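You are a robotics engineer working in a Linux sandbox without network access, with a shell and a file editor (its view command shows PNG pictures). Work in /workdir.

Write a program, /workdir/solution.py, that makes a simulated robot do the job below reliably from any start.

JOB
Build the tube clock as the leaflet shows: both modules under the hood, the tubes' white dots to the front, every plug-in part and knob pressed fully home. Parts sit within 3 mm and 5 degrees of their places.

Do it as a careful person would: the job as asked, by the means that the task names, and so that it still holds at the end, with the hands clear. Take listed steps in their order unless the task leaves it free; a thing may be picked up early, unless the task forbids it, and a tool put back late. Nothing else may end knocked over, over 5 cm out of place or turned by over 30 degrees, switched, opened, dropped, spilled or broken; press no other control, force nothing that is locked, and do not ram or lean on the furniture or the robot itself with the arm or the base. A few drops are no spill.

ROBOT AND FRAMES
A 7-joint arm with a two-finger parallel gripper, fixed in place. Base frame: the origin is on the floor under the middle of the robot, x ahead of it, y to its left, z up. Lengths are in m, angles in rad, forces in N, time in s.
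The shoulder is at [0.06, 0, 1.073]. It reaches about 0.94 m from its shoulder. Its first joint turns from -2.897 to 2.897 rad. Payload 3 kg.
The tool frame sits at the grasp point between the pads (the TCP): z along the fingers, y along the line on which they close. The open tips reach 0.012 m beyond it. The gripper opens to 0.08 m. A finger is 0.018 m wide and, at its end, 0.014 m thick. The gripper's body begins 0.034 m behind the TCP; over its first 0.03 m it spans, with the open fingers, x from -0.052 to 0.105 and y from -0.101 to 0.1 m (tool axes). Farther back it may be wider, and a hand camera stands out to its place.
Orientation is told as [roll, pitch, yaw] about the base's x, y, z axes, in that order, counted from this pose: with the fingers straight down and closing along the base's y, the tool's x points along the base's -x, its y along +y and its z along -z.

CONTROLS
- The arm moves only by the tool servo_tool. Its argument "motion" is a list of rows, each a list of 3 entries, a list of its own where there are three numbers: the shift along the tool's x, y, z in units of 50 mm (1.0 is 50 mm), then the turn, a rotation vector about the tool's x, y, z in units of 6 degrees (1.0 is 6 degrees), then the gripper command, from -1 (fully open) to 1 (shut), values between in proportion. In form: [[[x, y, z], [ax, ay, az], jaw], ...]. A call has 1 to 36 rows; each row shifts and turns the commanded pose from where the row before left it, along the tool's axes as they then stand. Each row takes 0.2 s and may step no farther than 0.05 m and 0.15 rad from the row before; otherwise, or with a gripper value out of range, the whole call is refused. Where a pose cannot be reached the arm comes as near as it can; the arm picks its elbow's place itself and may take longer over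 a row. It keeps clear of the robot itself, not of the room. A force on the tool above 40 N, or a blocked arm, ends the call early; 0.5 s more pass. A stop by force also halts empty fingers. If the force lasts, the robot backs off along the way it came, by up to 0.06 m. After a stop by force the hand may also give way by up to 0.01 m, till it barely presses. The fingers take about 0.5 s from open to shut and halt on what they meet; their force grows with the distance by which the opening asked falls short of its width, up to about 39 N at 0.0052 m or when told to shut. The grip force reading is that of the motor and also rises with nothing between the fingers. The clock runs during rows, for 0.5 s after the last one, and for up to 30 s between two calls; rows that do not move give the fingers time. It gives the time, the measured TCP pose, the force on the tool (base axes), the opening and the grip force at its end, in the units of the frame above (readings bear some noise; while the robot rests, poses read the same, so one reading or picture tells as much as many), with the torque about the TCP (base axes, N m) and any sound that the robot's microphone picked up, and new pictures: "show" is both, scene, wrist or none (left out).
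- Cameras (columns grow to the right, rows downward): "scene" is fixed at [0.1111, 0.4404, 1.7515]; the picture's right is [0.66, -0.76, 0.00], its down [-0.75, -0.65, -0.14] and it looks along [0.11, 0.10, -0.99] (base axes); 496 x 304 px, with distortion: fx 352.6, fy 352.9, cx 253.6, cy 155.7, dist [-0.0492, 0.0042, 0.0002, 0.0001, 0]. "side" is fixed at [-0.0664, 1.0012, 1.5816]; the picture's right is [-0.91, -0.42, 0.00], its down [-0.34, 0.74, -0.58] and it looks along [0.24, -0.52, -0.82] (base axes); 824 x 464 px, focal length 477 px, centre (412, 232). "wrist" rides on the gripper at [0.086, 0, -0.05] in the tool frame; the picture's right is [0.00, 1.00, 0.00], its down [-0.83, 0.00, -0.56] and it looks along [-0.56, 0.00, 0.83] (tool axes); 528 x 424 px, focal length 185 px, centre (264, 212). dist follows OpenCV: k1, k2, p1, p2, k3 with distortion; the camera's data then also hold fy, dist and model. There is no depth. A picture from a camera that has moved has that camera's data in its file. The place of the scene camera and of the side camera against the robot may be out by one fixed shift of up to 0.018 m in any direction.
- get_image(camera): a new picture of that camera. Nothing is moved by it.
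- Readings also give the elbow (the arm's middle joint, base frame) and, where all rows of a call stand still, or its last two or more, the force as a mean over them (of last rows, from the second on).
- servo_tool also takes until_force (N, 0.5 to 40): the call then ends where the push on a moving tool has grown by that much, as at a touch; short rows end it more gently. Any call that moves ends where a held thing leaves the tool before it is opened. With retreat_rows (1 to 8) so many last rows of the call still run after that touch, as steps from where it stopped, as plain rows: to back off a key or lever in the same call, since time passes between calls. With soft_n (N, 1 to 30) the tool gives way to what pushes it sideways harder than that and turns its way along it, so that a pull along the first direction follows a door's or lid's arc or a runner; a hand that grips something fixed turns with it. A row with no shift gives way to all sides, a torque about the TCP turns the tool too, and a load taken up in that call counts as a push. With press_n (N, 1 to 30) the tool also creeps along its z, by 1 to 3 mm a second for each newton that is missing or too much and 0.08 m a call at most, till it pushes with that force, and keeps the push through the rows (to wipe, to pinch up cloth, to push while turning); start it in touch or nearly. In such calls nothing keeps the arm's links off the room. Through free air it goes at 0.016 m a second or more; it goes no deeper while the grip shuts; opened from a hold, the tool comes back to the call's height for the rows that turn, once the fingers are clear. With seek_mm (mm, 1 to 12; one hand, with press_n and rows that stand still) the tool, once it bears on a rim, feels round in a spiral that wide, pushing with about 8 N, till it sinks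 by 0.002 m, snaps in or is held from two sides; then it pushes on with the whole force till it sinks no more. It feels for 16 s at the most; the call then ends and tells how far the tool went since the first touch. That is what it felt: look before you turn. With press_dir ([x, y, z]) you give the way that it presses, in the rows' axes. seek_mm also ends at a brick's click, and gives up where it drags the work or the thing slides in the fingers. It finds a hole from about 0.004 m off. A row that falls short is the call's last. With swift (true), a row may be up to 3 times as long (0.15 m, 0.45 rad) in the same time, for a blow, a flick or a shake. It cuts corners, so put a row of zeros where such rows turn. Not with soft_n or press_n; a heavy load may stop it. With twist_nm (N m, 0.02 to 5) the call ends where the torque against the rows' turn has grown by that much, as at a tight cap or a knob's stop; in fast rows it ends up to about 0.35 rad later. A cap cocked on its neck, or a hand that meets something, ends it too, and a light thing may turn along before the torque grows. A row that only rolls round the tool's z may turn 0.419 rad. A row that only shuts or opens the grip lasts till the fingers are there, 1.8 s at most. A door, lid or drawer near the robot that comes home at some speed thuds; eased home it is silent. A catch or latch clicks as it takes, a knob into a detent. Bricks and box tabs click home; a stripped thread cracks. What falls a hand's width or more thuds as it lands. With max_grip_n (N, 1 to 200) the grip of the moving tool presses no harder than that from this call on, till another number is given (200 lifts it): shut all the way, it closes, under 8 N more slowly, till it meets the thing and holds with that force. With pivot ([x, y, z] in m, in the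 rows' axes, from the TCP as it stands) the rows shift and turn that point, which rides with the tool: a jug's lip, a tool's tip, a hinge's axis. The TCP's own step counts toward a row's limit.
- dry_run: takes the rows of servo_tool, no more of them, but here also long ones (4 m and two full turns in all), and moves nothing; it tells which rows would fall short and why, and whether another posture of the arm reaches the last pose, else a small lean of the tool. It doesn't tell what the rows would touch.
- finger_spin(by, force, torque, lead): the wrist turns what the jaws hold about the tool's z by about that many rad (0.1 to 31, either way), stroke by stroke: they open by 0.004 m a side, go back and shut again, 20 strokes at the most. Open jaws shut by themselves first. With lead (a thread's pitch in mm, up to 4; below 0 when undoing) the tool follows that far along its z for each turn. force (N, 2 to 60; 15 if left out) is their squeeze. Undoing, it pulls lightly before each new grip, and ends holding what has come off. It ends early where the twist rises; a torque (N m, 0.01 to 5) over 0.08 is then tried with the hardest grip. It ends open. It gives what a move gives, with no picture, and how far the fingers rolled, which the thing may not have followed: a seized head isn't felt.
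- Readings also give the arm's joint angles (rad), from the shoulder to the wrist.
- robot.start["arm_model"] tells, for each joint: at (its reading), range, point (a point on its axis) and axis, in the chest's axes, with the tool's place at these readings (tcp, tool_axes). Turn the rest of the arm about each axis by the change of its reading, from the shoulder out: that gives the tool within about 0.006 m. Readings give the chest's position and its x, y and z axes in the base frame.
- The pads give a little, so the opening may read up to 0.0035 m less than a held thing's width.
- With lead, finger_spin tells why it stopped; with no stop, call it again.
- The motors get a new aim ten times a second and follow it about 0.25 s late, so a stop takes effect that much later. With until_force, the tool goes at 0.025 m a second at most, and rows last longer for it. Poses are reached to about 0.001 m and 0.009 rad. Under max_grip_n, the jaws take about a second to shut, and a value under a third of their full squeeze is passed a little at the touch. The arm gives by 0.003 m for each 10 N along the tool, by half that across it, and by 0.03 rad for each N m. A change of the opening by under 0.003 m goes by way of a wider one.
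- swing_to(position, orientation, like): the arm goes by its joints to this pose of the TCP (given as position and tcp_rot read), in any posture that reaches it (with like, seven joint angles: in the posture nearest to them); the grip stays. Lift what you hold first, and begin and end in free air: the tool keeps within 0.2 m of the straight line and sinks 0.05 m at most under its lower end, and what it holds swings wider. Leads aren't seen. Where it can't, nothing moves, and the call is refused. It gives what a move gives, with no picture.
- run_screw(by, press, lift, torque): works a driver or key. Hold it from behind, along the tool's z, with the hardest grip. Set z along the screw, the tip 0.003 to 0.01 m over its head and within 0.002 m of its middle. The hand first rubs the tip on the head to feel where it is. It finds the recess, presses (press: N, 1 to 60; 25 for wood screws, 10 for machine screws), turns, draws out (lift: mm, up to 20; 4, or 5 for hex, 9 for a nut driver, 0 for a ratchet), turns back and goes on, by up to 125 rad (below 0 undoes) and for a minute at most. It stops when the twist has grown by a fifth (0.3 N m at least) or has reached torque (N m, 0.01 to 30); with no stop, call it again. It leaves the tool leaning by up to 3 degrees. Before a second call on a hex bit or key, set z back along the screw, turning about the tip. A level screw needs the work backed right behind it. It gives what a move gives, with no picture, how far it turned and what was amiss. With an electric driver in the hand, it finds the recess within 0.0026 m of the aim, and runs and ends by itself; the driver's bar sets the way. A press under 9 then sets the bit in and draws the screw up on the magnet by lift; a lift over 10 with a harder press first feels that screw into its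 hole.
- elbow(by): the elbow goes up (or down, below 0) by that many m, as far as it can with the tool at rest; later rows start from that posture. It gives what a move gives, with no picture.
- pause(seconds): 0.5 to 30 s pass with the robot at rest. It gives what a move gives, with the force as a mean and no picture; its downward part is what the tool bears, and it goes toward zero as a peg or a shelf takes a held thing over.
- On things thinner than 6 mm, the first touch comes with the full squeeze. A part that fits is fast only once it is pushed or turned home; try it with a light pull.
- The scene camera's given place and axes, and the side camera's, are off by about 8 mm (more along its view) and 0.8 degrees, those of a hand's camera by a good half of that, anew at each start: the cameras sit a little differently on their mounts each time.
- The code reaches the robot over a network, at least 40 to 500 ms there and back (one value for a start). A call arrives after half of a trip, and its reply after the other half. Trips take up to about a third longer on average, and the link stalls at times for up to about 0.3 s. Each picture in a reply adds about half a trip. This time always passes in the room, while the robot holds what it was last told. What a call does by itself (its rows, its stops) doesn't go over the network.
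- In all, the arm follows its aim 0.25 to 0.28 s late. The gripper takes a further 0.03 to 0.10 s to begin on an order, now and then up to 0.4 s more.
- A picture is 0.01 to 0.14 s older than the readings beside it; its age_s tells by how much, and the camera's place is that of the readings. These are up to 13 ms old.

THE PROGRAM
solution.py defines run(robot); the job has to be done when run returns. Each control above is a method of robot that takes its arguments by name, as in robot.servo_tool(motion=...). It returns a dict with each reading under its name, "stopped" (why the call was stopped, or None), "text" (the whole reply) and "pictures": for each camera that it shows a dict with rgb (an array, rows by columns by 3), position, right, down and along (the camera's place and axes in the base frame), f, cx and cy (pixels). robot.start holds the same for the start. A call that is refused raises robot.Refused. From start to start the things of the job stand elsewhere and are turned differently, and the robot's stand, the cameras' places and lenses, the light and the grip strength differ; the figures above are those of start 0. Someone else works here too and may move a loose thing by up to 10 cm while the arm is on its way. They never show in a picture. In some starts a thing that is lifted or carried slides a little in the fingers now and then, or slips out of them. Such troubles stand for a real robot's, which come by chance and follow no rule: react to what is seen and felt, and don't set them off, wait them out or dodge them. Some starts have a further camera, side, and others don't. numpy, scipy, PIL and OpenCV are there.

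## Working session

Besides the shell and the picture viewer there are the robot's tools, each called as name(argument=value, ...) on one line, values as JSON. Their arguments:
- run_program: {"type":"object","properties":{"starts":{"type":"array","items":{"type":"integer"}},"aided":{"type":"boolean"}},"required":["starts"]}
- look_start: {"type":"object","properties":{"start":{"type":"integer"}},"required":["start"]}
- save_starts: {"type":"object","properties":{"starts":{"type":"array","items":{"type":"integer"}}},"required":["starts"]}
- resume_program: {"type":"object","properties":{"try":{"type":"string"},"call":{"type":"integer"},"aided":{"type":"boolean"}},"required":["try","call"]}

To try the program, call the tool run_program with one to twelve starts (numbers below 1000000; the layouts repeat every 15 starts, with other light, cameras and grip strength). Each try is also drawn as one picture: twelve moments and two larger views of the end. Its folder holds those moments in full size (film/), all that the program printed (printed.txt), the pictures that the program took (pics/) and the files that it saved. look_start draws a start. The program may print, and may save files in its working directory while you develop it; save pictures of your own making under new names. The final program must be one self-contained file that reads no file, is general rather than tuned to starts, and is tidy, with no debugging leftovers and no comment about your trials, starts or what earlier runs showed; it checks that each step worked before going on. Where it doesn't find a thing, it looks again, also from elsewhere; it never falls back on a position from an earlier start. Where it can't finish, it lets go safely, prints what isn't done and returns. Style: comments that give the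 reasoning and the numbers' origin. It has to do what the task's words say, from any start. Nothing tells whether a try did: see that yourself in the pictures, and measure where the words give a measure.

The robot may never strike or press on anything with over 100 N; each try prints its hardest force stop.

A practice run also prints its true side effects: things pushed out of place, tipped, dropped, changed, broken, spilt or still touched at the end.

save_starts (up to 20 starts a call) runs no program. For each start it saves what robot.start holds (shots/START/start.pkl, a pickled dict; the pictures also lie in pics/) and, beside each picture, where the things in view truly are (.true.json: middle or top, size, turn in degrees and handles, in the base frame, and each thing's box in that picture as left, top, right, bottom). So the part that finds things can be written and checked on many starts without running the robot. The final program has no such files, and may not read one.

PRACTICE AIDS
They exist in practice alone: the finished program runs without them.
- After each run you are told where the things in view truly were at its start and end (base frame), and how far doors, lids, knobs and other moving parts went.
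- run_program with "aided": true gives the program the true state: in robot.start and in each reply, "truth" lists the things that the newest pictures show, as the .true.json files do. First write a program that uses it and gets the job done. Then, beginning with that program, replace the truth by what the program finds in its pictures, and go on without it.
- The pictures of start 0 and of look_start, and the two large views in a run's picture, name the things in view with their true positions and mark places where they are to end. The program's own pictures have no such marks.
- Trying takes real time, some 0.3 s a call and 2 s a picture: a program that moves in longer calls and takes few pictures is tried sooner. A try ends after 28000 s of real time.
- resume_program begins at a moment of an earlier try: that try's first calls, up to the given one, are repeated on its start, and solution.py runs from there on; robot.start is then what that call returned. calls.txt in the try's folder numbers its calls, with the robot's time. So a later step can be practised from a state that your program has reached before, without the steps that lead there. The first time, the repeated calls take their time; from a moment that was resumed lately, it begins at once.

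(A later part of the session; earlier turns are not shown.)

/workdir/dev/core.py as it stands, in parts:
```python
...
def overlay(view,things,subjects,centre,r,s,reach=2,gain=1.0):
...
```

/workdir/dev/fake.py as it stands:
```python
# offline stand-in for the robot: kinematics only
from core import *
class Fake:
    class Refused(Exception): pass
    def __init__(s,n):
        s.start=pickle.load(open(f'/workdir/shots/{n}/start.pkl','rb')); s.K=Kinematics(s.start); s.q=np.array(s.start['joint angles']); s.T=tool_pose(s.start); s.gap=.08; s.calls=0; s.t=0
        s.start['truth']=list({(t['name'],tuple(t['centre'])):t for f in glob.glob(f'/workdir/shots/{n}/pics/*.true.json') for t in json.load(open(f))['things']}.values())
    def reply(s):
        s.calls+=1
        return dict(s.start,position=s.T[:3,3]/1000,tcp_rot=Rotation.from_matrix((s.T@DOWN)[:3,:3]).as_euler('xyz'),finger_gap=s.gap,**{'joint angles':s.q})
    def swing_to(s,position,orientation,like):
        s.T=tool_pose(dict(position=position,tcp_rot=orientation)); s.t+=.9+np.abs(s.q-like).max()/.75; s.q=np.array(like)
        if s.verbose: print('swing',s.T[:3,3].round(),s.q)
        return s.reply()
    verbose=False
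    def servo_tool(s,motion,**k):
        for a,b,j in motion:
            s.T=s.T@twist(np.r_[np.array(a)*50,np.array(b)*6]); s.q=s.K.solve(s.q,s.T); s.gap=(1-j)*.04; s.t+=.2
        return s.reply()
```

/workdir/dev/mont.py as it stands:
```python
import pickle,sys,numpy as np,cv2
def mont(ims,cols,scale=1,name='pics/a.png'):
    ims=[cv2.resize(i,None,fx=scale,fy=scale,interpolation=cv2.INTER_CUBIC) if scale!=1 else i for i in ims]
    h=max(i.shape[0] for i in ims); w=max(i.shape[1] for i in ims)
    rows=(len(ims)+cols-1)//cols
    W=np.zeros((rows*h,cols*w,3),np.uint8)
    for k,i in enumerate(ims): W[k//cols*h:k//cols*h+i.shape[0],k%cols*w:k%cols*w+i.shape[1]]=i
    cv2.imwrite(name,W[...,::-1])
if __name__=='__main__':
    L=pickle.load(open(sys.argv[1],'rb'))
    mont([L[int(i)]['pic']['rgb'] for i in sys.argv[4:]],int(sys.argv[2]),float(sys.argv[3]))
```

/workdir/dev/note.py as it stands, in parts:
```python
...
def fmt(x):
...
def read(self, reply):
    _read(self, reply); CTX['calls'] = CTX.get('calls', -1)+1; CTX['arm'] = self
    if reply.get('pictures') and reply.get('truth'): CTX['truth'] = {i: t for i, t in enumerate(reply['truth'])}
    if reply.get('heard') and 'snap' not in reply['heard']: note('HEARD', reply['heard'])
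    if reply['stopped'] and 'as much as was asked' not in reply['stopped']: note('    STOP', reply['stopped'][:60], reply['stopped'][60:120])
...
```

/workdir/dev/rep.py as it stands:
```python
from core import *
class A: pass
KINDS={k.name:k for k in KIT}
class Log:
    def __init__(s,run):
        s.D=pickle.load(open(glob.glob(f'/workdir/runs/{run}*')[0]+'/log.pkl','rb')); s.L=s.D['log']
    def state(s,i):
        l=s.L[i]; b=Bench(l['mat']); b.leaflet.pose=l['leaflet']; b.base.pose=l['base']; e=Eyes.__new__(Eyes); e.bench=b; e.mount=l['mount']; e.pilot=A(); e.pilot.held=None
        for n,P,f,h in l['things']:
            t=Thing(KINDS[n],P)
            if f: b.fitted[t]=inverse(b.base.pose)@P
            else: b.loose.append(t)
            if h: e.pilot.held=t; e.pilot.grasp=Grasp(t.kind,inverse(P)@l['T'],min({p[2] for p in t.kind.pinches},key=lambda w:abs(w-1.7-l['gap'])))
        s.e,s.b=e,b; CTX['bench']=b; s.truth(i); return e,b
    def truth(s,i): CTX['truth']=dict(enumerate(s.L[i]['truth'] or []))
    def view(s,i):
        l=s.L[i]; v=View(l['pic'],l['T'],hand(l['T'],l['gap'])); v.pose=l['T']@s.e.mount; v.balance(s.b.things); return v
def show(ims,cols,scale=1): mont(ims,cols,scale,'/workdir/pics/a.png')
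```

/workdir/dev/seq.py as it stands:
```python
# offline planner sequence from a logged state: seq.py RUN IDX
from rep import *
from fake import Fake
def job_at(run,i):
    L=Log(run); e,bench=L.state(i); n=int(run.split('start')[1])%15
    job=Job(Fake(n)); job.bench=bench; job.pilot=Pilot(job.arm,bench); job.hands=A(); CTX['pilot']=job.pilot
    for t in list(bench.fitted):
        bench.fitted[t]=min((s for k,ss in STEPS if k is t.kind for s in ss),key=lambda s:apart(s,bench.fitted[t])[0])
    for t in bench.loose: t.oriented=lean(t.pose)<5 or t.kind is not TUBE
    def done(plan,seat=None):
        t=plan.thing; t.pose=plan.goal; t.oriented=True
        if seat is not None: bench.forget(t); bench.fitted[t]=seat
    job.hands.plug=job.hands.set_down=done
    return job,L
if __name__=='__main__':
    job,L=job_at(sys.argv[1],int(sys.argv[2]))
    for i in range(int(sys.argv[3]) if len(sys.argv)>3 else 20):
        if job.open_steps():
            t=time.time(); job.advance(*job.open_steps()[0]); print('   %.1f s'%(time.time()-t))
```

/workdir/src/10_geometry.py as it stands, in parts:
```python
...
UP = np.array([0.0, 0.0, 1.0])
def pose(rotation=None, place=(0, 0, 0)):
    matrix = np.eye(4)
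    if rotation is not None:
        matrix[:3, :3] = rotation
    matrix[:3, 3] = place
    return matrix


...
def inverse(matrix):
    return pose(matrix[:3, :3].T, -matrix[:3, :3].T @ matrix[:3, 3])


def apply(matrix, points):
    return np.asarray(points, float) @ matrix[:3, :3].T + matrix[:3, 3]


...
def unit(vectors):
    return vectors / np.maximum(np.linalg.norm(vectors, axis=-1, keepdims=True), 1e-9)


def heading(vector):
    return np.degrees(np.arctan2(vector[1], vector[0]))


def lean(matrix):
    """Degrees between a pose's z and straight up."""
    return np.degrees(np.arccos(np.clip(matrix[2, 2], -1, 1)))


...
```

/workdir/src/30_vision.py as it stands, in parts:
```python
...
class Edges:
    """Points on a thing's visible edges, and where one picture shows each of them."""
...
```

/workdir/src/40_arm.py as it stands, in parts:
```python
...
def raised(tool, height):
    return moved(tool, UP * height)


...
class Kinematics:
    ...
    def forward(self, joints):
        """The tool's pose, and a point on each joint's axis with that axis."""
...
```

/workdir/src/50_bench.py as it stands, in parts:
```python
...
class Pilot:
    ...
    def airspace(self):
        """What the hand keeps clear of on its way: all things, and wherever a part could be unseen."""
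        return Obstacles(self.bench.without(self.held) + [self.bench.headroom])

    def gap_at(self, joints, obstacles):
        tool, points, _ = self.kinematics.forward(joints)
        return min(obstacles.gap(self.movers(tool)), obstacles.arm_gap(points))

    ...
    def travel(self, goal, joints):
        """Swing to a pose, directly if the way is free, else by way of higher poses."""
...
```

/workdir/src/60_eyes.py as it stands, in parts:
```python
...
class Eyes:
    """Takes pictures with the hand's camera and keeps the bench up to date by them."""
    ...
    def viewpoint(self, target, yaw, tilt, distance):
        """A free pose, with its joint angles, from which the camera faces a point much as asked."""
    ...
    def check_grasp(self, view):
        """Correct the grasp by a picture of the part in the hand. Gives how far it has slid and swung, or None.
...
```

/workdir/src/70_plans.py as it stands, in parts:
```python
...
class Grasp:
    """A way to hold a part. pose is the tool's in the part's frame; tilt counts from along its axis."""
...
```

```bash
cd /workdir && head -12 runs/021_start52/notes.txt | cut -c1-200; head -14 runs/021_start52/calls.txt; head -22 runs/021_start59/notes.txt | cut -c1-200; awk -F/ '$1>=420' runs/021_start56/notes.txt | head -60 | cut -c1-220
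```

```text
0/0/0 mat 0.40
33/15/7 base 0.65 0.30
33/15/7 calibrated 0.74 (1.2 -0.9 6.8 0.1 0 0.4)
33/15/7 leaflet <leaflet (66.1 342.5 -6.1) t0.0 y1.2>
33/15/7 seed blue module (220 -92 5) 0.69
71/24/9 SETBACK a swing was refused: it found no way there; nothing moved (237.1 -119 166) (-0.2 0.4 -0.4) 80.30
104/43/16 base 0.68 0.34
104/43/16 hood 0.90 <hood (-1.6 -69.9 -0.3) t0.3 y-0.1 err(-1.4 0.7 -0.9) t0 y0>
104/43/16 hood <hood (-0.2 -70.2 -0.2) t0.1 y-0.0 err(0 0.5 -0.7) t0 y0>
104/43/16 seed blue module (212 -84 19) 0.66
140/52/18 SETBACK a swing was refused: it found no way there; nothing moved (232.1 -118.5 168.7) (-1 0.2 0.3) 80.30
170/69/25 base 0.69 0.27
1 5.3 s swing_to
2 7.3 s swing_to
3 8.1 s servo_tool
4 11.0 s swing_to
5 12.8 s servo_tool
6 17.2 s swing_to
7 18.0 s servo_tool
8 20.0 s swing_to
9 20.8 s servo_tool
10 24.6 s swing_to
11 25.4 s servo_tool
12 27.3 s swing_to
13 28.1 s servo_tool
14 32.3 s swing_to
0/0/0 mat 0.47
31/15/7 base 0.65 0.31
31/15/7 calibrated 0.69 (3.7 0.1 4.1 -0.1 0.3 -0.2)
31/15/7 leaflet <leaflet (39.5 331.2 -10.6) t0.0 y-8.1>
31/15/7 seed blue module (216 -88 12) 0.54
65/22/9 SETBACK a swing was refused: it found no way there; nothing moved (266.4 -121.3 161.8) (0.8 -0.1 0.9) 80.20
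100/41/16 base 0.69 0.39
100/41/16 hood 0.91 <hood (-0.3 -70.1 0.1) t0.4 y-0.1 err(-0.6 -0.3 -0.3) t0 y0>
100/41/16 hood <hood (0.2 -70.1 0.2) t0.1 y-0.0 err(-0.2 -0.37 -0.19) t0 y0>
100/41/16 seed blue module (212 -76 19) 0.63
128/47/18 SETBACK there is no free way for the hand (241.3 -67.4 109.4) (0.09 -0.18 0.05) 80.20
163/64/25 base 0.70 0.32
163/64/25 hood 0.91 <hood (-0.8 -70.1 0.4) t0.1 y0.1 err(-1.2 -0.4 0.1) t0 y0>
163/64/25 hood <hood (0.2 -70.1 0.1) t0.0 y0.1 err(-0.19 -0.44 -0.28) t0 y0>
163/64/25 seed blue module (216 -88 12) 0.50
197/71/27 SETBACK a swing was refused: it found no way there; nothing moved (266.4 -120.8 161.4) (-0.3 0 -0.5) 80.20
231/90/34 base 0.72 0.31
231/90/34 hood 0.91 <hood (-1.5 -69.8 -0.1) t0.3 y-0.2 err(-2 0 -0.5) t0 y0>
231/90/34 hood <hood (0.1 -70.2 0.1) t0.4 y-0.0 err(-0.36 -0.42 -0.3) t0 y0>
231/90/34 seed blue module (212 -76 19) 0.59
260/96/36 SETBACK there is no free way for the hand (241.4 -67.2 109.9) (0.35 0.04 0) 80.20
295/113/43 base 0.69 0.38
420/171/45 gripped 57.90 58 (-0.07 -0.34 0.16) (-0.3 0.6 -0.4 -0.3 0 -0.1)
426/175/46 carried <hood (0.3 59.7 101.6) t0.5 y0.0 err(0.2 0.1 0.6) t0 y0> 57.90
426/175/46 in hand 0.90 (0.41 0.12 -0.44 -0.21 -0.25 -0.14)
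426/175/46       ->  <hood (0.6 59.5 102) t0.4 y0.2 err(0.5 0.3 0.2) t0 y0> 0.84
434/178/46   touch 0 0.51 0.34
436/179/46    pressed 0.56 0.24 (-0.7 -1.5 7.5) (-0.25 -0.1 -0.02) []
440/181/47 carried <hood (-0.1 59.9 22.4) t0.7 y0.2 err(0.6 0.6 -0.2) t0 y0> 57.90
440/181/47 in hand 0.83 (0.2 0 0 1.1 0.6 0.3)
440/181/47       ->  <hood (0.3 60.3 22.4) t1.3 y-0.2 err(0.9 0.4 -0.2) t0 y0> 0.83
445/184/48 sits 0.99 1.61 <hood (-0.9 60.3 21.8) t0.7 y0.1 err(-0.31 -0.3 -0.4) t0 y0>
445/184/48 plug <colon (-289 -74.8 0.1) t0.0 y-38.2 err(0 0.7 -0.1) t0 y-85> [cost 2.2 tcp(0 0 33) tilt 0 (y-158 t0 o29 r20) -> (0.2 60.8 46) t0 (y60 t0 o29 r12)]
455/187/49 confirm colon lamp 0.93 (0.04 0.04 0 0 0 -0.05)
464/191/49 gripped 11.40 13 (-0.16 -0.04 0.07) (-0.31 -0.01 0.25 0 -0.11 -0.27)
472/195/50 carried <colon (0.1 60.5 96.5) t0.1 y-179.9 err(0.4 0.5 -0.3) t0 y134> 11.40
472/195/50 in hand 0.74 (0.01 0.02 -0.24 -0.11 -0.18 0)
472/195/50       ->  <colon (0 60.5 96.8) t0.3 y-179.9 err(0.4 0.6 -0.5) t0 y134> 1.33
472/195/50 confirm base 0.92 (-0.8 -0.7 0 0 0 0.1)
481/200/50   touch 0 0.37 8.66
483/201/50    pressed 0.54 7.86 (-0.8 -2.4 8.7) (-0.03 0.01 0.02) []
485/203/51 carried <colon (-0.4 60.4 57) t0.2 y-179.9 err(0.23 -0.09 0.31) t1 y135> 11.40
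485/203/51 in hand 0.65 (0 0 0 0 0.7 0)
485/203/51       ->  <colon (-0.1 60.2 57) t0.5 y-179.9 err(0.29 -0.09 0.27) t1 y135> 1.33
491/208/51   touch 15 0.34 8.40
494/209/51    pressed 0.31 7.60 (-0.4 -2 9) (-0.07 0.02 0.02) []
496/211/52 carried <colon (0.9 59.5 57.3) t0.2 y-165.1 err(0.7 0.1 0) t1 y150> 11.40
496/211/52 in hand 0.75 (0.01 0.02 -0.12 -0.01 0.31 0)
496/211/52       ->  <colon (1.1 59.4 57.4) t0.5 y-165.1 err(0.8 0.1 -0.2) t1 y150> 1.30
502/216/52   touch -15 0.63 9.12
505/217/52    pressed 0.63 8.02 (-0.5 -2 9.1) (-0.08 0.05 0.03) []
507/219/53 carried <colon (-0.1 59.6 59.2) t0.2 y165.2 err(-0.06 0.33 0.06) t0 y120> 11.40
507/219/53 in hand 0.71 (0.01 -0.07 0.01 -0.16 0.31 0.01)
507/219/53       ->  <colon (0 59.4 59.2) t0.3 y165.2 err(-0.03 0.27 0.06) t0 y120> 1.30
515/224/53   touch 30 0.25 8.01
517/225/53    pressed 0.46 7.11 (0.1 -1.6 8.8) (-0.06 -0.01 0) []
520/227/54 carried <colon (-1.1 60.1 57.6) t0.4 y-149.9 err(0.01 -0.26 -0.33) t1 y165> 11.40
520/227/54 in hand 0.73 (0 0 0.1 0.2 0.6 0)
520/227/54       ->  <colon (-0.8 60.2 57.5) t1.0 y-149.9 err(0.05 -0.24 -0.26) t1 y165> 1.32
527/232/54   touch -30 0.55 8.83
529/233/54    pressed 0.47 7.93 (-0.4 -2.1 9) (-0.05 -0.01 0) []
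531/235/55 carried <colon (-0.2 59.1 57.1) t0.1 y150.0 err(0.3 0.5 0.1) t0 y106> 11.40
531/235/55 in hand 0.74 (0.01 0.03 -0.01 0.23 -0.38 0)
531/235/55       ->  <colon (-0.2 59.4 57.1) t0.4 y150.0 err(0.3 0.6 0.1) t0 y106> 1.32
540/240/55   touch 45 0.14 7.44
542/241/55    pressed 0.36 0.94 (0.1 -1.5 6.2) (-0.05 0.01 0.02) ['snap']
545/242/55    home 18 0.49 0.54 (-0.7 -2 16.7) (-0.03 0.02 0.03) ['snap']
553/244/55     STOP stopped in row 13: the torque grew by the amount asked; the  commanded pose is now the measured one
562/245/55     STOP stopped in row 31: the torque grew by the amount asked; the  commanded pose is now the measured one
562/245/55   play 26.70
574/251/56 sits 0.96 0.46 <colon (-0.5 60.3 46.4) t0.5 y-179.9 err(-0.11 -0.25 0.13) t0 y179>
574/251/56 plug <number (-300 69.8 2.1) t0.0 y-0.4 err(0.41 -0.42 -0.14) t0 y0> [cost 6.9 tcp(0 -1 42.7) tilt 30 (y180 t30 o36 r9) -> (-72.5 60 46) t0 (y-180 t30 o36 r17)]
612/256/57 confirm number tube 0.98 (-0.02 0.02 0 0 0 0.06)
622/261/57 gripped 18.50 20 (0.16 -0.06 -0.07) (-0.5 -0.6 -0.1 0 0 0)
629/265/58 carried <number (-72.6 60 96.1) t0.4 y0.3 err(-0.35 0.18 -0.04) t1 y1> 18.50
629/265/58 in hand 0.67 (0 0.2 -7.3 0 1.4 0)
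629/265/58       ->  <number (-72.5 60.8 103.5) t1.0 y0.3 err(3.3 0.3 -6.4) t1 y1> 1.18
629/265/58 SETBACK the number tube has slid by 7 mm and swung by 1 degrees (-72.5 59.2 138.4) (-0.21 0.13 -0.12) 18.50
629/265/58 plug <number (-72.5 60.8 103.5) t1.0 y0.3 err(3.3 0.3 -6.4) t1 y1> [cost 6.0 tcp(-0.1 -1 34.9) tilt 29 held -> (-72.5 60 46) t0 (y180 t29 o36 r10)]
633/267/59 carried <number (-72.9 60.2 96.4) t0.2 y0.2 err(3.1 -0.1 -6.5) t1 y1> 18.50
633/267/59 in hand 0.74 (0 0 -1.6 0 1.9 0)
633/267/59       ->  <number (-72.9 61.3 98.1) t2.0 y0.2 err(3.9 -0.1 -7.9) t1 y1> 1.12
```

View /workdir/runs/021_start56/film.png

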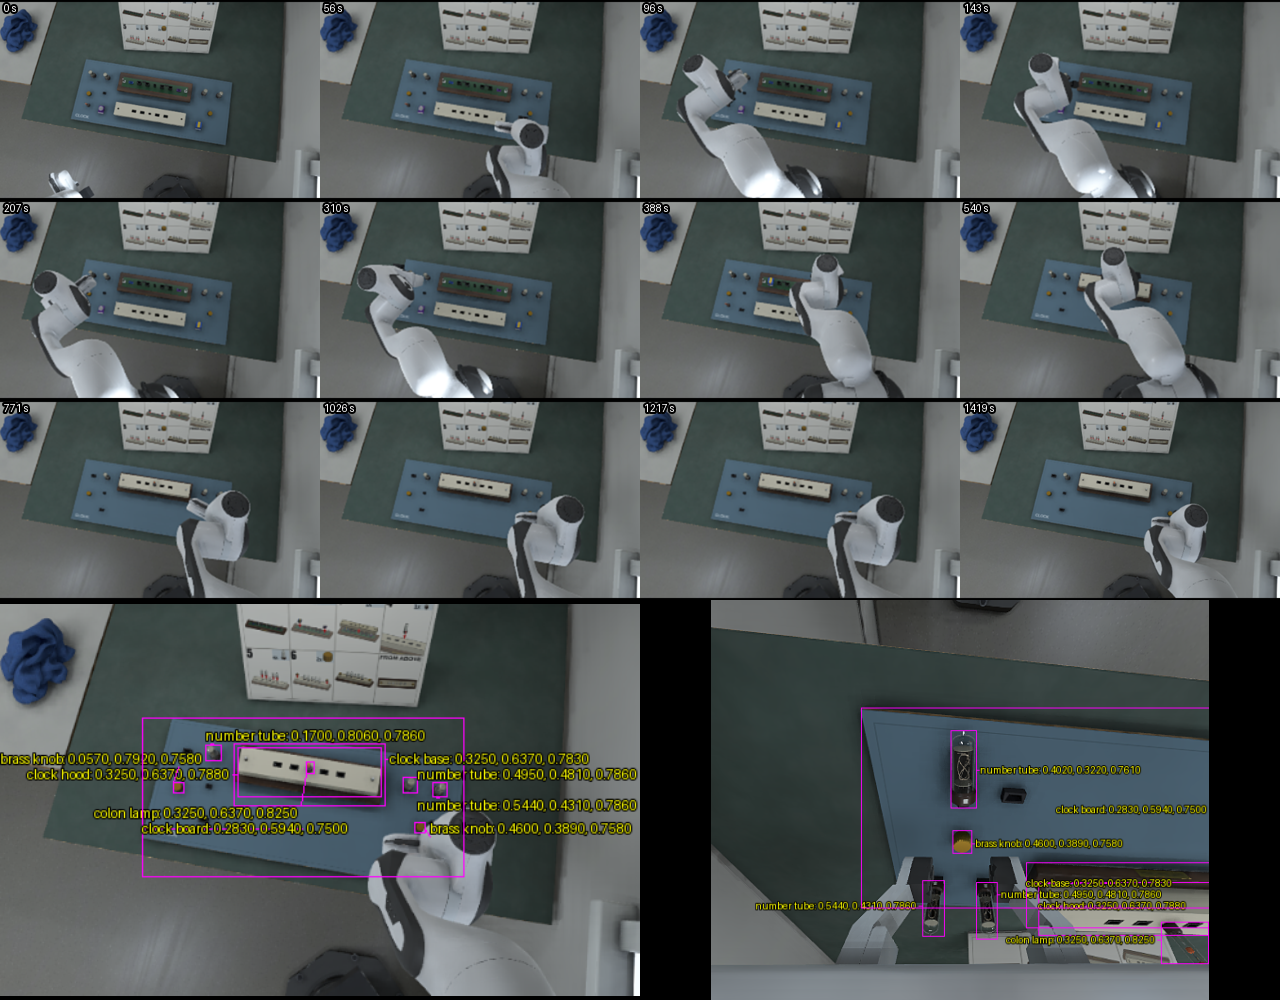

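```bash
cd /workdir && awk -F/ '$1>=633' runs/021_start56/notes.txt | head -42 | cut -c1-220; cd dev; export OMP_NUM_THREADS=1; cat > t12.py <<'E'
from rep import *
L=Log('021_start56'); ims=[]
for i in (57,58,59):
    e,b=L.state(i); v=L.view(i); t=e.pilot.held or min(b.loose,key=lambda t:np.linalg.norm(t.middle-v.eye))
    ims.append(overlay(v,b.things,[t],t.middle,(60,75),3))
show(ims,3)
E
python3 t12.py
```

```text
633/267/59 carried <number (-72.9 60.2 96.4) t0.2 y0.2 err(3.1 -0.1 -6.5) t1 y1> 18.50
633/267/59 in hand 0.74 (0 0 -1.6 0 1.9 0)
633/267/59       ->  <number (-72.9 61.3 98.1) t2.0 y0.2 err(3.9 -0.1 -7.9) t1 y1> 1.12
633/267/59 confirm base 0.91 (0.24 -0.19 0 0 0 -0.01)
638/268/59 SETBACK the hand met something: stopped in row 5: the force on the t (-73.9 58 97.2) (-0.3 0.2 0.8) 18.50
676/285/66 base 0.36 0.79
676/285/66 put right <number (218.2 -51.1 175.7) t27.1 y135.0 err(3.7 0.5 -8.7) t30 y135> None False
676/285/66 plug <number (218.2 -51.1 175.7) t27.1 y135.0 err(3.7 0.5 -8.7) t30 y135> None
676/285/66 put right <number (218.2 -51.1 175.7) t27.1 y135.0 err(3.7 0.5 -8.7) t30 y135> None False
676/285/66 SETBACK there is no way to take a number tube (208.1 -61.2 205.8) (0.03 0.12 -0.03) 18.50
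739/301/73 base 0.36 0.80
739/301/73 put right <number (244.6 -68.3 175.7) t26.8 y160.1 err(4.1 -0.1 -8.8) t30 y160> None False
739/301/73 plug <number (244.6 -68.3 175.7) t26.8 y160.1 err(4.1 -0.1 -8.8) t30 y160> None
739/301/73 put right <number (244.6 -68.3 175.7) t26.8 y160.1 err(4.1 -0.1 -8.8) t30 y160> None False
739/301/73 SETBACK there is no way to take a number tube (239.9 -81.6 205.9) (-0.14 -0.15 0.24) 18.50
802/317/80 base 0.36 0.81
802/317/80 put right <number (275.6 -73.1 175.6) t27.1 y-175.0 err(4.7 0.3 -8.6) t30 y185> None False
802/317/80 plug <number (275.6 -73.1 175.6) t27.1 y-175.0 err(4.7 0.3 -8.6) t30 y185> None
802/317/80 put right <number (275.6 -73.1 175.6) t27.1 y-175.0 err(4.7 0.3 -8.6) t30 y185> None False
802/317/80 SETBACK there is no way to take a number tube (276.9 -87.3 205.7) (0.09 0.13 -0.4) 18.50
868/333/87 base 0.36 0.80
868/333/87 put right <number (217.9 -51 176.3) t26.8 y135.3 err(4.7 -0.2 -8.4) t30 y136> None False
868/333/87 plug <number (217.9 -51 176.3) t26.8 y135.3 err(4.7 -0.2 -8.4) t30 y136> None
868/333/87 put right <number (217.9 -51 176.3) t26.8 y135.3 err(4.7 -0.2 -8.4) t30 y136> None False
868/333/87 SETBACK there is no way to take a number tube (207.9 -61 206.5) (-0.23 -0.19 -0.44) 18.50
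931/349/94 base 0.36 0.79
931/349/94 put right <number (244.3 -68.3 176) t26.9 y160.2 err(4.3 0.2 -9.1) t30 y161> None False
931/349/94 plug <number (244.3 -68.3 176) t26.9 y160.2 err(4.3 0.2 -9.1) t30 y161> None
931/349/94 put right <number (244.3 -68.3 176) t26.9 y160.2 err(4.3 0.2 -9.1) t30 y161> None False
931/349/94 SETBACK there is no way to take a number tube (239.5 -81.7 206.2) (-0.32 0.12 -0.14) 18.50
994/366/101 base 0.36 0.81
994/366/101 put right <number (275.9 -72.7 176.2) t27.1 y-174.9 err(4.4 0 -9.2) t30 y186> None False
994/366/101 plug <number (275.9 -72.7 176.2) t27.1 y-174.9 err(4.4 0 -9.2) t30 y186> None
994/366/101 put right <number (275.9 -72.7 176.2) t27.1 y-174.9 err(4.4 0 -9.2) t30 y186> None False
994/366/101 SETBACK there is no way to take a number tube (277.1 -86.9 206.3) (-0.14 -0.23 0.01) 18.50
1059/382/108 base 0.37 0.81
1059/382/108 put right <number (218.2 -51.5 176.3) t27.0 y135.3 err(4.9 0.3 -9.4) t30 y136> None False
1059/382/108 plug <number (218.2 -51.5 176.3) t27.0 y135.3 err(4.9 0.3 -9.4) t30 y136> None
1059/382/108 put right <number (218.2 -51.5 176.3) t27.0 y135.3 err(4.9 0.3 -9.4) t30 y136> None False
1059/382/108 SETBACK there is no way to take a number tube (208.2 -61.6 206.5) (0.09 0.29 0.04) 18.50
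1122/398/115 base 0.35 0.80
1122/398/115 put right <number (244.4 -68.3 176.2) t26.9 y160.1 err(5.1 0.6 -9.3) t30 y161> None False
```

View /workdir/pics/a.png

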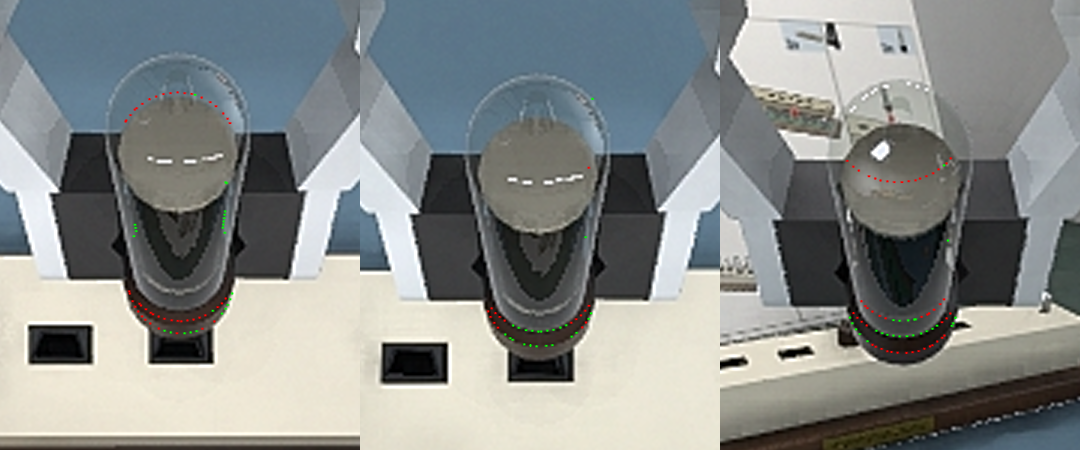

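```bash
cd /workdir/dev; export OMP_NUM_THREADS=1; cat t6.py; cat > t13.py <<'E'
from seq import *
for run,i,seed in (('021_start52',8,(220,-92,5)),('021_start59',8,(216,-88,12)),('021_start59',17,(212,-76,19))):
    job,L=job_at(run,i); b=job.bench; arm=job.arm; f=arm.robot; l=L.L[i]
    print(run,i,'q',L.L[i-1]['q'],l['q'],l['T'][:3,3], 'limits',arm.kinematics.limits.T)
    f.q=l['q']; f.T=l['T']; arm.read(f.reply()); arm.aim=arm.pose; f.verbose=True
    e=Eyes(job.pilot,f.start); e.mount=l['mount']
    tool,joints=e.viewpoint(apply(b.mat.pose,seed),heading(b.mat.pose[:3,1])-130,-10,150); print(tool[:3,3],joints)
    try: job.pilot.travel(tool,joints)
    except Setback as s: print(s)
    for s in np.linspace(0,1,6):
        q=l['q']+(joints-l['q'])*s; T,pts,_=arm.kinematics.forward(q); print('   ',T[:3,3].round(),'elbow',pts[3].round(),'wrist',pts[5].round(),round(job.pilot.gap_at(q,job.pilot.airspace()),1))
E
python3 t13.py
```

```text
# in-hand fits on all logged carried pictures
from rep import *
for run in sys.argv[1:]:
    L=Log(run); prev=None
    for i,l in enumerate(L.L):
        h=[t for t in l['things'] if t[3]]
        if h and (prev is None or 'all' in run):
            e,b=L.state(i); v=L.view(i); t=e.pilot.held; CTX['pilot']=e.pilot; CTX['arm']=A(); CTX['arm'].pose=l['T']; CTX['arm'].reply={'time_s':i}
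            out=[]; note0=note; globals()['note']=lambda *a:None
            import core; core.note=lambda *a: out.append(' '.join(map(fmt,a[1:])))
            before=fmt(t); t0=time.time()
            try: e.check_grasp(v)
            except Setback as s: pass
            print(i,before.split()[0],before[before.index('err'):],'|',' / '.join(out),'|',fmt(t)[fmt(t).index('err'):],'w%.1f'%e.pilot.grasp.wobble)
        prev=h or None
021_start52 8 q [-0.59 -0.27  1.3   2.94  1.24  0.28 -1.26] [ 0.19  0.01  0.19  2.75  0.31  0.5  -2.43] [400.2 143.3 848. ] limits [[-2.76 -1.63 -2.76  0.77 -2.76 -0.48 -3.55]
 [ 2.76  1.63  2.76  2.94  2.76  3.02  1.98]]
[370.4  192.69 848.3 ] [ 2.24  0.24 -1.54  2.78  0.21  0.47  1.98]
swing [ 400.  143. 1119.] [ 0.16 -0.53  0.14  2.44  0.21  1.34 -2.31]
swing [367. 170. 955.] [ 1.03 -0.07 -0.68  2.45  0.28  1.36 -1.  ]
swing [367. 130. 916.] [ 1.89  0.39 -1.51  2.45  0.34  1.38  0.31]
swing [ 370.  193. 1119.] [ 2.76  0.85 -2.33  2.45  0.41  1.4   1.62]
swing [370. 193. 848.] [ 2.24  0.24 -1.54  2.78  0.21  0.47  1.98]
    [401. 143. 849.] elbow [ 138.   31. 1389.] wrist [ 343.  112. 1064.] 15.5
    [381. 156. 831.] elbow [ 148.   44. 1384.] wrist [ 333.  129. 1049.] -10.6
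    [367. 162. 818.] elbow [ 148.   66. 1380.] wrist [ 323.  144. 1037.] -9.1
    [361. 166. 814.] elbow [ 136.   89. 1378.] wrist [ 312.  158. 1034.] -22.6
    [364. 174. 824.] elbow [ 111.  106. 1378.] wrist [ 302.  172. 1040.] -16.9
    [370. 193. 848.] elbow [  77.  111. 1380.] wrist [ 290.  187. 1058.] 15.5
021_start59 8 q [ 0.76 -0.12  0.01  2.88 -0.    0.47 -0.02] [ 0.76 -0.07 -0.08  2.83  0.37  0.45 -2.2 ] [329.3 222.4 852.4] limits [[-2.76 -1.63 -2.76  0.77 -2.76 -0.48 -3.55]
 [ 2.76  1.63  2.76  2.94  2.76  3.02  1.98]]
[296.62 267.77 852.43] [ 2.59  0.43 -1.54  2.75  0.59  0.61  1.98]
swing [ 329.  222. 1120.] [ 0.68 -0.62 -0.06  2.53  0.13  1.3  -1.94]
swing [288. 225. 939.] [ 1.37 -0.04 -0.78  2.49  0.3   1.41 -0.75]
swing [315. 178. 912.] [ 2.05  0.55 -1.49  2.45  0.48  1.52  0.45]
swing [ 297.  268. 1120.] [ 2.74  1.13 -2.2   2.41  0.65  1.63  1.65]
swing [344. 254. 965.] [ 2.67  0.78 -1.87  2.58  0.62  1.12  1.81]
swing [297. 268. 852.] [ 2.59  0.43 -1.54  2.75  0.59  0.61  1.98]
    [330. 222. 853.] elbow [ 110.   37. 1394.] wrist [ 278.  174. 1066.] 19.8
    [299. 228. 823.] elbow [ 125.   66. 1386.] wrist [ 267.  192. 1042.] -21.4
    [281. 224. 802.] elbow [ 120.  102. 1378.] wrist [ 256.  207. 1025.] -11.9
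    [279. 223. 797.] elbow [  91.  133. 1370.] wrist [ 246.  222. 1020.] -14.4
    [289. 235. 814.] elbow [  45.  149. 1364.] wrist [ 234.  241. 1032.] -1.0
    [296. 268. 853.] elbow [ -11.  140. 1359.] wrist [ 216.  262. 1063.] 19.7
021_start59 17 q [-0.29 -0.6   1.44  2.94  1.4   0.53 -0.93] [ 0.67 -0.06  0.02  2.8   0.37  0.48 -2.18] [334.9 234.2 859. ] limits [[-2.76 -1.63 -2.76  0.77 -2.76 -0.48 -3.55]
 [ 2.76  1.63  2.76  2.94  2.76  3.02  1.98]]
[302.28 279.08 859.43] [ 2.57  0.45 -1.53  2.71  0.59  0.65  1.98]
0/16/0 SETBACK there is no free way for the hand (241.3 -67.4 109.4) (-0.6 0 -0.7) 80.00
there is no free way for the hand
    [335. 235. 860.] elbow [ 109.   40. 1394.] wrist [ 283.  184. 1072.] 20.0
    [303. 241. 827.] elbow [ 127.   68. 1386.] wrist [ 273.  202. 1047.] -17.4
    [284. 236. 804.] elbow [ 122.  105. 1376.] wrist [ 263.  217. 1027.] -11.5
    [283. 233. 798.] elbow [  93.  138. 1367.] wrist [ 253.  233. 1021.] -14.6
    [294. 245. 816.] elbow [  45.  154. 1361.] wrist [ 241.  251. 1034.] -28.9
    [302. 279. 859.] elbow [ -14.  145. 1356.] wrist [ 222.  274. 1069.] 20.0
```

```bash
cd /workdir/dev; export OMP_NUM_THREADS=1; cat > t6.py <<'E'
# in-hand fits on all logged first carried pictures:  t6.py KIND [show]
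from rep import *
import core
def cases(kind,runs=('017','018','019','021','022','023','024','025')):
    for d in sorted(d for r in runs for d in glob.glob(f'/workdir/runs/{r}_*/log.pkl')):
        run=d.split('/')[-2]; L=Log(run); prev=None
        for i,l in enumerate(L.L):
            h=[t for t in l['things'] if t[3]]
            if h and prev is None and kind in h[0][0] and l['truth']: yield run,L,i
            prev=h or None
def err(t,l):
    T=[x for x in l['truth'] if t.kind.name.split()[0].replace('knob','brass') in x['name']]
    x=min(T,key=lambda x:np.linalg.norm(np.array(x['centre'])*1000-t.middle)); d=t.middle-np.array(x['centre'])*1000
    a=l['T'][:3,1]; return np.array([d@unit(np.cross(a,-UP)),d@a,d[2],lean(t.pose)-x['tilt']])
if __name__=='__main__':
    ims=[]
    for run,L,i in cases(sys.argv[1]):
        e,b=L.state(i); v=L.view(i); t=e.pilot.held; l=L.L[i]; out=[]; core.note=lambda *a: out.append(' '.join(map(fmt,a[1:])))
        g=e.pilot.grasp; before=err(t,l); r=e.check_grasp(v); n=len(Edges(v,t,b.things,2).points)
        print(run[:3]+run[9:],i,'tilt %+.0f'%(g.tilt*np.sign(g.pose[2,0])),fmt(before),'->',fmt(err(t,l)),out[0] if out else '','n',n,'' if r else 'NONE')
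        if len(sys.argv)>2 and f'{run[9:]}:{i}' in sys.argv[2:]: ims.append(overlay(v,b.things,[t],t.middle,(55,85),2.5))
    if ims: show(ims,4)
E
python3 t6.py tube
```

```text
0170 53 tilt -15 (-0.1 0.1 0.2 0.6) -> (-0.12 0.16 0.4 0.31) 0.79 (0.01 0.08 -0.24 0.35 -0.21 -0.23) n 220 
0170 56 tilt -0 (-0.8 0.6 0 0.3) -> (-0.9 0.7 -0.2 0.4) 0.67 (0 0.18 0.12 0.19 -0.47 -0.04) n 144 
0170 59 tilt -0 (0 0.38 -0.31 0.21) -> (-0.1 0.5 0.3 0.8) 0.70 (0 0.1 -0.6 0.3 -0.8 0) n 153 
0170 62 tilt -90 (-0.49 -0.19 -0.36 -0.08) -> (-0.5 -0.2 0.6 -0.1) 0.73 (0 0 -1 -0.1 0.2 0.1) n 108 
0170 67 tilt -45 (0.44 0.35 -0.19 -0.37) -> (0.9 0.6 0.4 -0.3) 0.55 (0 0.1 -0.6 -0.2 1.2 0) n 51 
0170 72 tilt +0 (-0.48 0.16 0.31 0.11) -> (-0.49 0.28 -0.05 0.22) 0.80 (0 0.1 0.37 -0.09 -0.08 0.01) n 144 
0170 77 tilt -0 (-0.3 0.2 0.9 0.3) -> (-0.3 0.3 0.6 0.5) 0.78 (0 0.1 0.3 0.23 -0.28 0) n 149 
0170 82 tilt -0 (-0.2 0.3 0.7 -0.7) -> (-0.3 0.5 0.1 -0.7) 0.75 (0 0.2 0.7 -0.1 -0.5 0) n 152 
0170 87 tilt -0 (0.2 -0.8 0.2 -0.9) -> (0.09 -0.46 0.19 -0.36) 0.80 (0 0.2 0 -0.6 -0.4 0) n 146 
0170 92 tilt +0 (-0.3 -0.3 0.7 0) -> (-0.4 -0.2 0.6 0.5) 0.83 (0 0.2 0.2 -0.1 -0.5 0) n 146 
0170 97 tilt -0 (1.3 -0.7 -0.1 0.4) -> (0.9 -0.5 0.5 1.3) 0.86 (0 0.2 -0.6 0 -1.7 0) n 144 
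0170 102 tilt -0 (-0.5 -0.7 0.8 -0.9) -> (-0.6 -0.4 0.6 -0.6) 0.83 (0 0.19 0.29 -0.28 -0.15 0.01) n 145 
0170 107 tilt -0 (-0.6 -0.2 0.2 -1) -> (-0.6 -0.3 0 -0.4) 0.81 (0 0 0.2 0.6 -0.1 0) n 150 
0174 80 tilt +60 (-1.1 -0.5 -0.2 -1.8) -> (-0.5 -0.1 -0.7 -0.5) 0.94 (0 0.3 0.5 -0.1 1.7 0) n 55 
0180 52 tilt -15 (0.8 -0.1 0 0.2) -> (0.6 0.2 -0.1 1.3) 0.76 (0 0.3 0.1 0.3 -1.2 -0.2) n 223 
0180 55 tilt +0 (0.2 -0.04 -0.42 0.29) -> (0.1 0.3 -0.9 1.1) 0.75 (0 0.3 0.5 0.2 -1.1 0) n 156 
0180 58 tilt -0 (-0.1 0.4 -1 0.1) -> (-0.2 0.7 -1 0.7) 0.74 (0 0.3 0.1 0.1 -0.7 0) n 142 
0180 61 tilt +90 (0.18 0.04 0.29 -0.18) -> (0.15 0.29 0.16 -0.41) 0.68 (0 0.3 0.2 0.2 -1 -0.4) n 183 
0180 66 tilt +75 (-0.5 0.3 -0.8 0.1) -> (-0.1 0.6 0.7 1.4) 0.73 (0 0.2 -1.6 -0.2 1.4 0) n 59 
0180 74 tilt +0 (-0.3 0.2 0.2 -0.7) -> (-0.41 0.08 -0.37 0.25) 0.69 (0 -0.1 0.6 0 -1.1 0) n 147 
0180 80 tilt +0 (0.39 -0.3 -0.01 0.21) -> (0.2 0 -0.3 1.3) 0.73 (0 0.4 0.3 0.3 -1.1 -0.1) n 163 
0184 47 tilt +60 (0.5 -0.3 -0.2 -0.6) -> (0.2 -0.2 -1.3 0.1) 1.00 (0 0.3 1.1 0.5 -0.6 0) n 71 
0184 67 tilt -0 (-0.6 0.4 0 0.5) -> (-0.8 0.7 -0.3 0.8) 0.76 (0 0.3 0.2 0.1 -0.9 0) n 121 
0184 70 tilt +0 (0.25 0.16 0.48 0.42) -> (0.1 0.4 0 1.2) 0.75 (0 0.3 0.4 0.4 -1.1 0) n 125 
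0184 73 tilt +0 (0.43 -0.01 0.36 0.29) -> (0.3 0.5 0.2 1.1) 0.72 (0 0.5 0.2 -0.1 -1 0) n 158 
0184 76 tilt +75 (-0.3 0 -0.5 -2.9) -> (-0.4 0.3 -0.2 -2.5) 0.73 (0 0.3 -0.4 0.1 -0.6 0) n 60 
0184 84 tilt -0 (0.5 -0.5 0.2 -0.8) -> (0.4 0 -0.5 -0.1) 0.82 (0 0.4 0.7 -0.3 -0.8 0) n 152 
0184 92 tilt -0 (0.7 0.2 0.2 -0.5) -> (0.5 0.2 -0.2 0.1) 0.78 (0 0 0.4 0.2 -1.3 0) n 128 
0184 99 tilt -0 (0.4 0.4 0.5 -0.9) -> (0.2 1 -0.1 0.3) 0.70 (0 0.6 0.5 -0.1 -1.4 0) n 138 
0188 78 tilt -0 (-0.1 -0.2 -0.6 0.5) -> (-0.2 0.1 -1 0.7) 0.82 (0 0.2 0.4 0 -0.8 0) n 88 
0188 81 tilt +1 (-0.2 -0.2 -0.8 -0.3) -> (-0.2 0 -0.8 -0.4) 0.72 (0 0.11 0.02 -0.15 -0.16 -0.02) n 119 
0188 84 tilt +0 (0.4 0 -0.5 0.4) -> (0.4 0.3 -0.6 0.3) 0.82 (0 0.33 0.07 0.16 0.13 -0.01) n 105 
0188 87 tilt -105 (2.1 0 -0.3 2.1) -> (2.1 0.4 1.2 0.6) 0.86 (0 0.4 -1.6 0 -1.5 -0.1) n 127 
0188 92 tilt -60 (-0.3 0.3 -1.3 -0.4) -> (-0.3 0.7 -1 -1.7) 0.79 (0.1 0.3 -0.5 0.1 -1.3 0.5) n 212 
0188 108 tilt -45 (0.3 -0.5 -0.6 0.3) -> (-0.3 -0.4 -0.7 2.1) 0.79 (0 0 0.2 0 -1.9 0) n 28 
0188 116 tilt -0 (0.31 0.05 0.28 0.13) -> (0.3 0.6 0.1 0.2) 0.78 (0 0.5 0.2 -0.2 -0.1 0) n 85 
01933 59 tilt -0 (0.1 0 1 0.2) -> (0 0.1 0.7 0.7) 0.80 (0 0.1 0.3 -0.2 -0.7 0) n 125 
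01933 62 tilt +0 (0.1 0.32 0.35 0.32) -> (-0.1 -0.1 0.5 1.9) 0.68 (0 -0.5 -0.1 -0.7 -1.5 0) n 130 
01933 65 tilt -0 (0.7 0.1 1.1 0.1) -> (0.6 0.4 0.8 1) 0.78 (0 0.2 0.3 -0.1 -0.8 0) n 105 
01933 68 tilt +0 (-0.4 -0.5 0.5 -0.6) -> (-0.6 -0.6 0.5 0.4) 0.75 (0 0 0 -0.1 -1 0) n 103 
01935 51 tilt -15 (0.36 -0.42 0.4 0.08) -> (0.3 -0.3 0.4 0.7) 0.78 (0 0.2 0 0.3 -0.6 0.1) n 228 
01935 54 tilt -0 (-0.4 -0.12 -0.25 0.17) -> (-0.41 0.09 0.19 0.36) 0.73 (0 0.25 -0.45 0.36 -0.14 -0.02) n 146 
01935 57 tilt -0 (0.1 0.2 -0.8 0.1) -> (-0.1 0.6 -0.6 1) 0.67 (0 0.3 -0.3 -0.1 -1 0) n 165 
01935 60 tilt +75 (-0.3 -0.3 -0.5 -0.7) -> (-0.1 0 -0.9 -0.4) 0.80 (0 0.24 0.41 -0.02 0.37 0.01) n 74 
01935 66 tilt +0 (0.3 0.8 -0.1 0.3) -> (0.3 0.9 0.2 0.6) 0.66 (0 0.2 -0.3 0.7 -0.3 0) n 172 
01939 57 tilt -0 (0.7 0.1 -0.3 0) -> (0.7 0.1 0.1 0.4) 0.72 (0 0.1 -0.41 0.26 -0.27 -0.04) n 142 
01939 85 tilt -0 (-0.02 -0.06 0.23 0.42) -> (-0.07 0.1 0.08 0.47) 0.66 (0 0.2 0.2 0.2 -0.5 -0.1) n 158 
01939 88 tilt +0 (0.47 0.26 -0.29 0.06) -> (0.4 0.4 -0.4 0.8) 0.71 (0 0.1 0.1 0.1 -0.7 0) n 150 
01939 91 tilt -0 (0.38 -0.14 -0.48 0.42) -> (0.3 -0.2 -0.7 0.2) 0.67 (0.01 -0.04 0.25 0.27 -0.28 -0.05) n 145 
01939 94 tilt -0 (0.17 0.01 0.09 0) -> (0.14 0.2 0.09 0.22) 0.70 (0 0.2 0.01 0.04 -0.22 0) n 146 
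01942 51 tilt -0 (0.49 0.3 -0.27 0.18) -> (0.3 0.5 -0.5 1.2) 0.68 (0 0.3 0.3 0.4 -1.3 0) n 166 
01942 54 tilt -0 (0.7 0.4 0.1 0.3) -> (0.6 0.6 -0.1 1.1) 0.69 (0 0.2 0.2 0.2 -1.1 0) n 161 
01942 57 tilt -0 (0.3 0 -0.6 -0.5) -> (0.1 0.2 -0.7 0.2) 0.67 (0 0.2 0.1 0.5 -1.3 0) n 169 
01942 60 tilt +75 (0.1 0.2 -0.4 -0.8) -> (-0.1 0.4 0.8 -0.2) 0.68 (0 0.3 -1.3 0 -0.8 0) n 74 
01942 66 tilt +0 (-0.3 0.3 6.4 0.1) -> (-0.4 0.5 -0.7 0.4) 0.72 (0 0.3 7 0.3 -0.2 0) n 145 
01943 51 tilt -0 (-0.23 -0.45 0.3 0.26) -> (-0.3 -0.3 -0.2 0.7) 0.77 (0 0.2 0.5 0.2 -0.9 0) n 137 
01943 54 tilt -0 (-0.03 -0.11 0.04 0.11) -> (-0.1 0.1 -0.2 0.8) 0.78 (0 0.3 0.3 0.3 -0.6 0) n 141 
01943 57 tilt -0 (-1 0.4 -0.1 -0.7) -> (-1 0.4 -0.7 -0.7) 0.67 (0 0.1 0.6 0.6 -0.1 0) n 156 
01943 60 tilt -90 (0.41 0.33 0.42 -0.1) -> (0.38 0.35 0.15 0.26) 0.88 (-0.03 0.04 0.37 0.2 0.36 -0.07) n 129 
01943 65 tilt -45 (0.3 -0.2 -0.2 -0.9) -> (-0.9 0.2 -0.1 2.1) 0.93 (0 0.2 0 -0.5 -3.1 0.1) n 82 
01943 71 tilt +0 (0.3 0.4 -0.7 0.5) -> (0.2 0.7 -0.9 1.1) 0.73 (0 0.3 0.2 0 -0.6 0) n 155 
02147 52 tilt -15 (-0.27 -0.03 0.21 0.3) -> (-0.4 -0.2 -0.3 0.6) 0.79 (0 0 0.5 0.6 -0.7 0) n 241 
02147 55 tilt -0 (-0.19 0.29 -0.26 0.16) -> (-0.3 0.4 -0.3 0.6) 0.72 (0 0.1 0 0.1 -0.7 0) n 147 
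02147 58 tilt +0 (-0.3 0.1 -0.9 0.3) -> (-0.3 0.2 -1 0.7) 0.75 (0 0.13 0.13 0.44 -0.29 -0.03) n 161 
02147 61 tilt +0 (0.41 0.34 -0.47 0.06) -> (0.35 0.41 -0.24 0.35) 0.68 (0 0.09 -0.23 0.06 -0.35 -0.01) n 149 
02151 60 tilt -15 (0.3 0.6 -0.9 -0.9) -> (0.1 0.5 -0.3 0.7) 0.76 (0 0.1 -0.5 0.9 -1.4 0.1) n 230 
02151 63 tilt +0 (-0.6 0.1 -0.3 0.1) -> (-0.6 0.2 -0.6 0.6) 0.73 (0 0.1 0.3 0 -0.6 0) n 191 
02151 66 tilt +0 (0.27 0.48 0.04 0.33) -> (0.1 0.6 0.1 1.6) 0.69 (0 0.1 -0.1 0.3 -1.2 0) n 147 
02151 69 tilt -0 (0 0 -0.6 0) -> (-0.2 0.2 -0.6 1.1) 0.69 (0 0.2 0 0.2 -1.1 0) n 168 
02155 51 tilt -0 (0 0.1 -0.7 0.2) -> (0 0.3 -0.8 0.2) 0.75 (0.02 0.22 0.11 -0.08 -0.19 0.02) n 180 
02155 54 tilt +0 (0.4 -0.4 -0.8 -0.9) -> (0.4 -0.1 -0.8 -0.5) 0.73 (0 0.28 0 -0.18 -0.41 -0.01) n 175 
02155 57 tilt -0 (0.5 0.4 -1 -0.9) -> (0.4 0.6 -0.6 -0.2) 0.80 (0 0.3 -0.4 0.6 -0.6 0) n 167 
02155 60 tilt +75 (0.48 0.43 -0.09 0.24) -> (0.6 0.5 0.6 0.2) 0.83 (0 0.2 -0.7 0.3 0.3 0) n 62 
02155 66 tilt -0 (0.3 -0.1 -0.8 -0.9) -> (0.2 0.2 -0.9 -0.4) 0.79 (0.01 0.25 0.18 -0.34 -0.38 0.01) n 163 
02156 57 tilt +30 (-0.3 0.2 -0.1 -0.6) -> (-0.3 0.3 7.2 0) 0.67 (0 0.2 -7.3 0 1.4 0) n 37 
```

```bash
cd /workdir/dev; export OMP_NUM_THREADS=1; cat > mk.py <<'E'
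# cache of first in-hand pictures
from t6 import *
C=[]
for run,L,i in cases(''):
    C.append((run,i,L.L[i]))
pickle.dump(C,open('/workdir/dev/inhand.pkl','wb')); print(len(C))
E
python3 mk.py; cat > t14.py <<'E'
# injected slides: t14.py KIND [slides]
from t6 import *
import collections
def load(l):
    L=Log.__new__(Log); L.L=[l]; e,b=L.state(0); return e,b,L.view(0)
def group(l):
    e,b,v=load(l); g=e.pilot.grasp; return e.pilot.held.kind.name.split()[0], int(round(g.tilt*np.sign(g.pose[2,0])/15))*15
if __name__=='__main__':
    core.note=lambda *a:None
    C=pickle.load(open('inhand.pkl','rb')); count=collections.Counter(); t0=time.time(); bad=0; n=0; E=[]
    for run,i,l in C:
        k=group(l)
        if sys.argv[1] not in k[0] and sys.argv[1]!='all' or count[k]>=4: continue
        count[k]+=1; out=[]
        for s in map(float,sys.argv[2:] or (0,3,7,13)):
            e,b,v=load(l); t=e.pilot.held
            if abs(err(t,l)[2])>2.5 and s: continue
            t.pose=raised(t.pose,s); e.pilot.grasp=Grasp(t.kind,inverse(t.pose)@l['T'],e.pilot.grasp.width)
            if s and e.pilot.grasp.depth<1: continue
            r=e.check_grasp(v); d=err(t,l); ok=r and abs(d[2])<2 and abs(d[3])<4 and abs(d[0])<2; bad+=not ok; n+=1; E.append(d)
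            out.append(f"{s:.0f}:"+('ok' if ok else ('NONE' if not r else '')+fmt(d)))
        if any('ok' not in o for o in out): print(k,run[:3]+run[9:],i,*out)
    print('bad',bad,'of',n,'median err',np.median(np.abs(E),axis=0),'%.0f s'%(time.time()-t0))
E
python3 t14.py all
```

```text
167
('number', -15) 0170 53 0:ok 3:(0.6 0.2 1.7 4.5) 7:ok 13:ok
('number', -45) 0170 67 0:ok 3:(1 0.3 3.7 0.1) 7:(0.9 0.3 3.7 -0.3) 13:(0.9 0.3 3.7 -0.3)
('colon', 75) 0174 142 0:ok 3:NONE(-0.2 -0.2 -18 0) 7:(-0.4 0.2 0.8 4.6) 13:(-1 0.1 0.6 4.3)
('number', 60) 0184 47 0:ok 3:ok 7:ok 13:(0.5 0 12.8 -0.7)
('knob', 0) 0184 102 0:ok 3:ok 7:(-1.1 -0.2 -1.2 5.2) 13:ok
('number', -105) 0188 87 0:(2.1 0.4 1.2 0.6) 3:(2 0.4 1.2 0.5) 7:ok 13:ok
('number', 30) 02156 57 0:(-0.3 0.3 7.2 0) 3:(-0.3 0.3 6.5 -0.6) 7:(-0.3 0.3 8.6 1.7) 13:(-0.5 0.3 9.3 2.9)
bad 15 of 234 median err [0.35 0.29 0.41 0.54] 226 s
```

```bash
cd /workdir/dev; export OMP_NUM_THREADS=1; cat > t15.py <<'E'
from t14 import *
C=pickle.load(open('inhand.pkl','rb')); ims=[]
for key in sys.argv[1:]:
    l=[l for run,i,l in C if f'{run[:3]}{run[9:]}:{i}'==key][0]; e,b,v=load(l); t=e.pilot.held
    ims.append(overlay(v,b.things,[t],t.middle,(50,80),2.6))
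show(ims,4)
E
python3 t15.py 02156:57 0170:67 0188:108 0184:47 0180:66 01935:60 0170:53 01935:54
```

```text
(no output)
```

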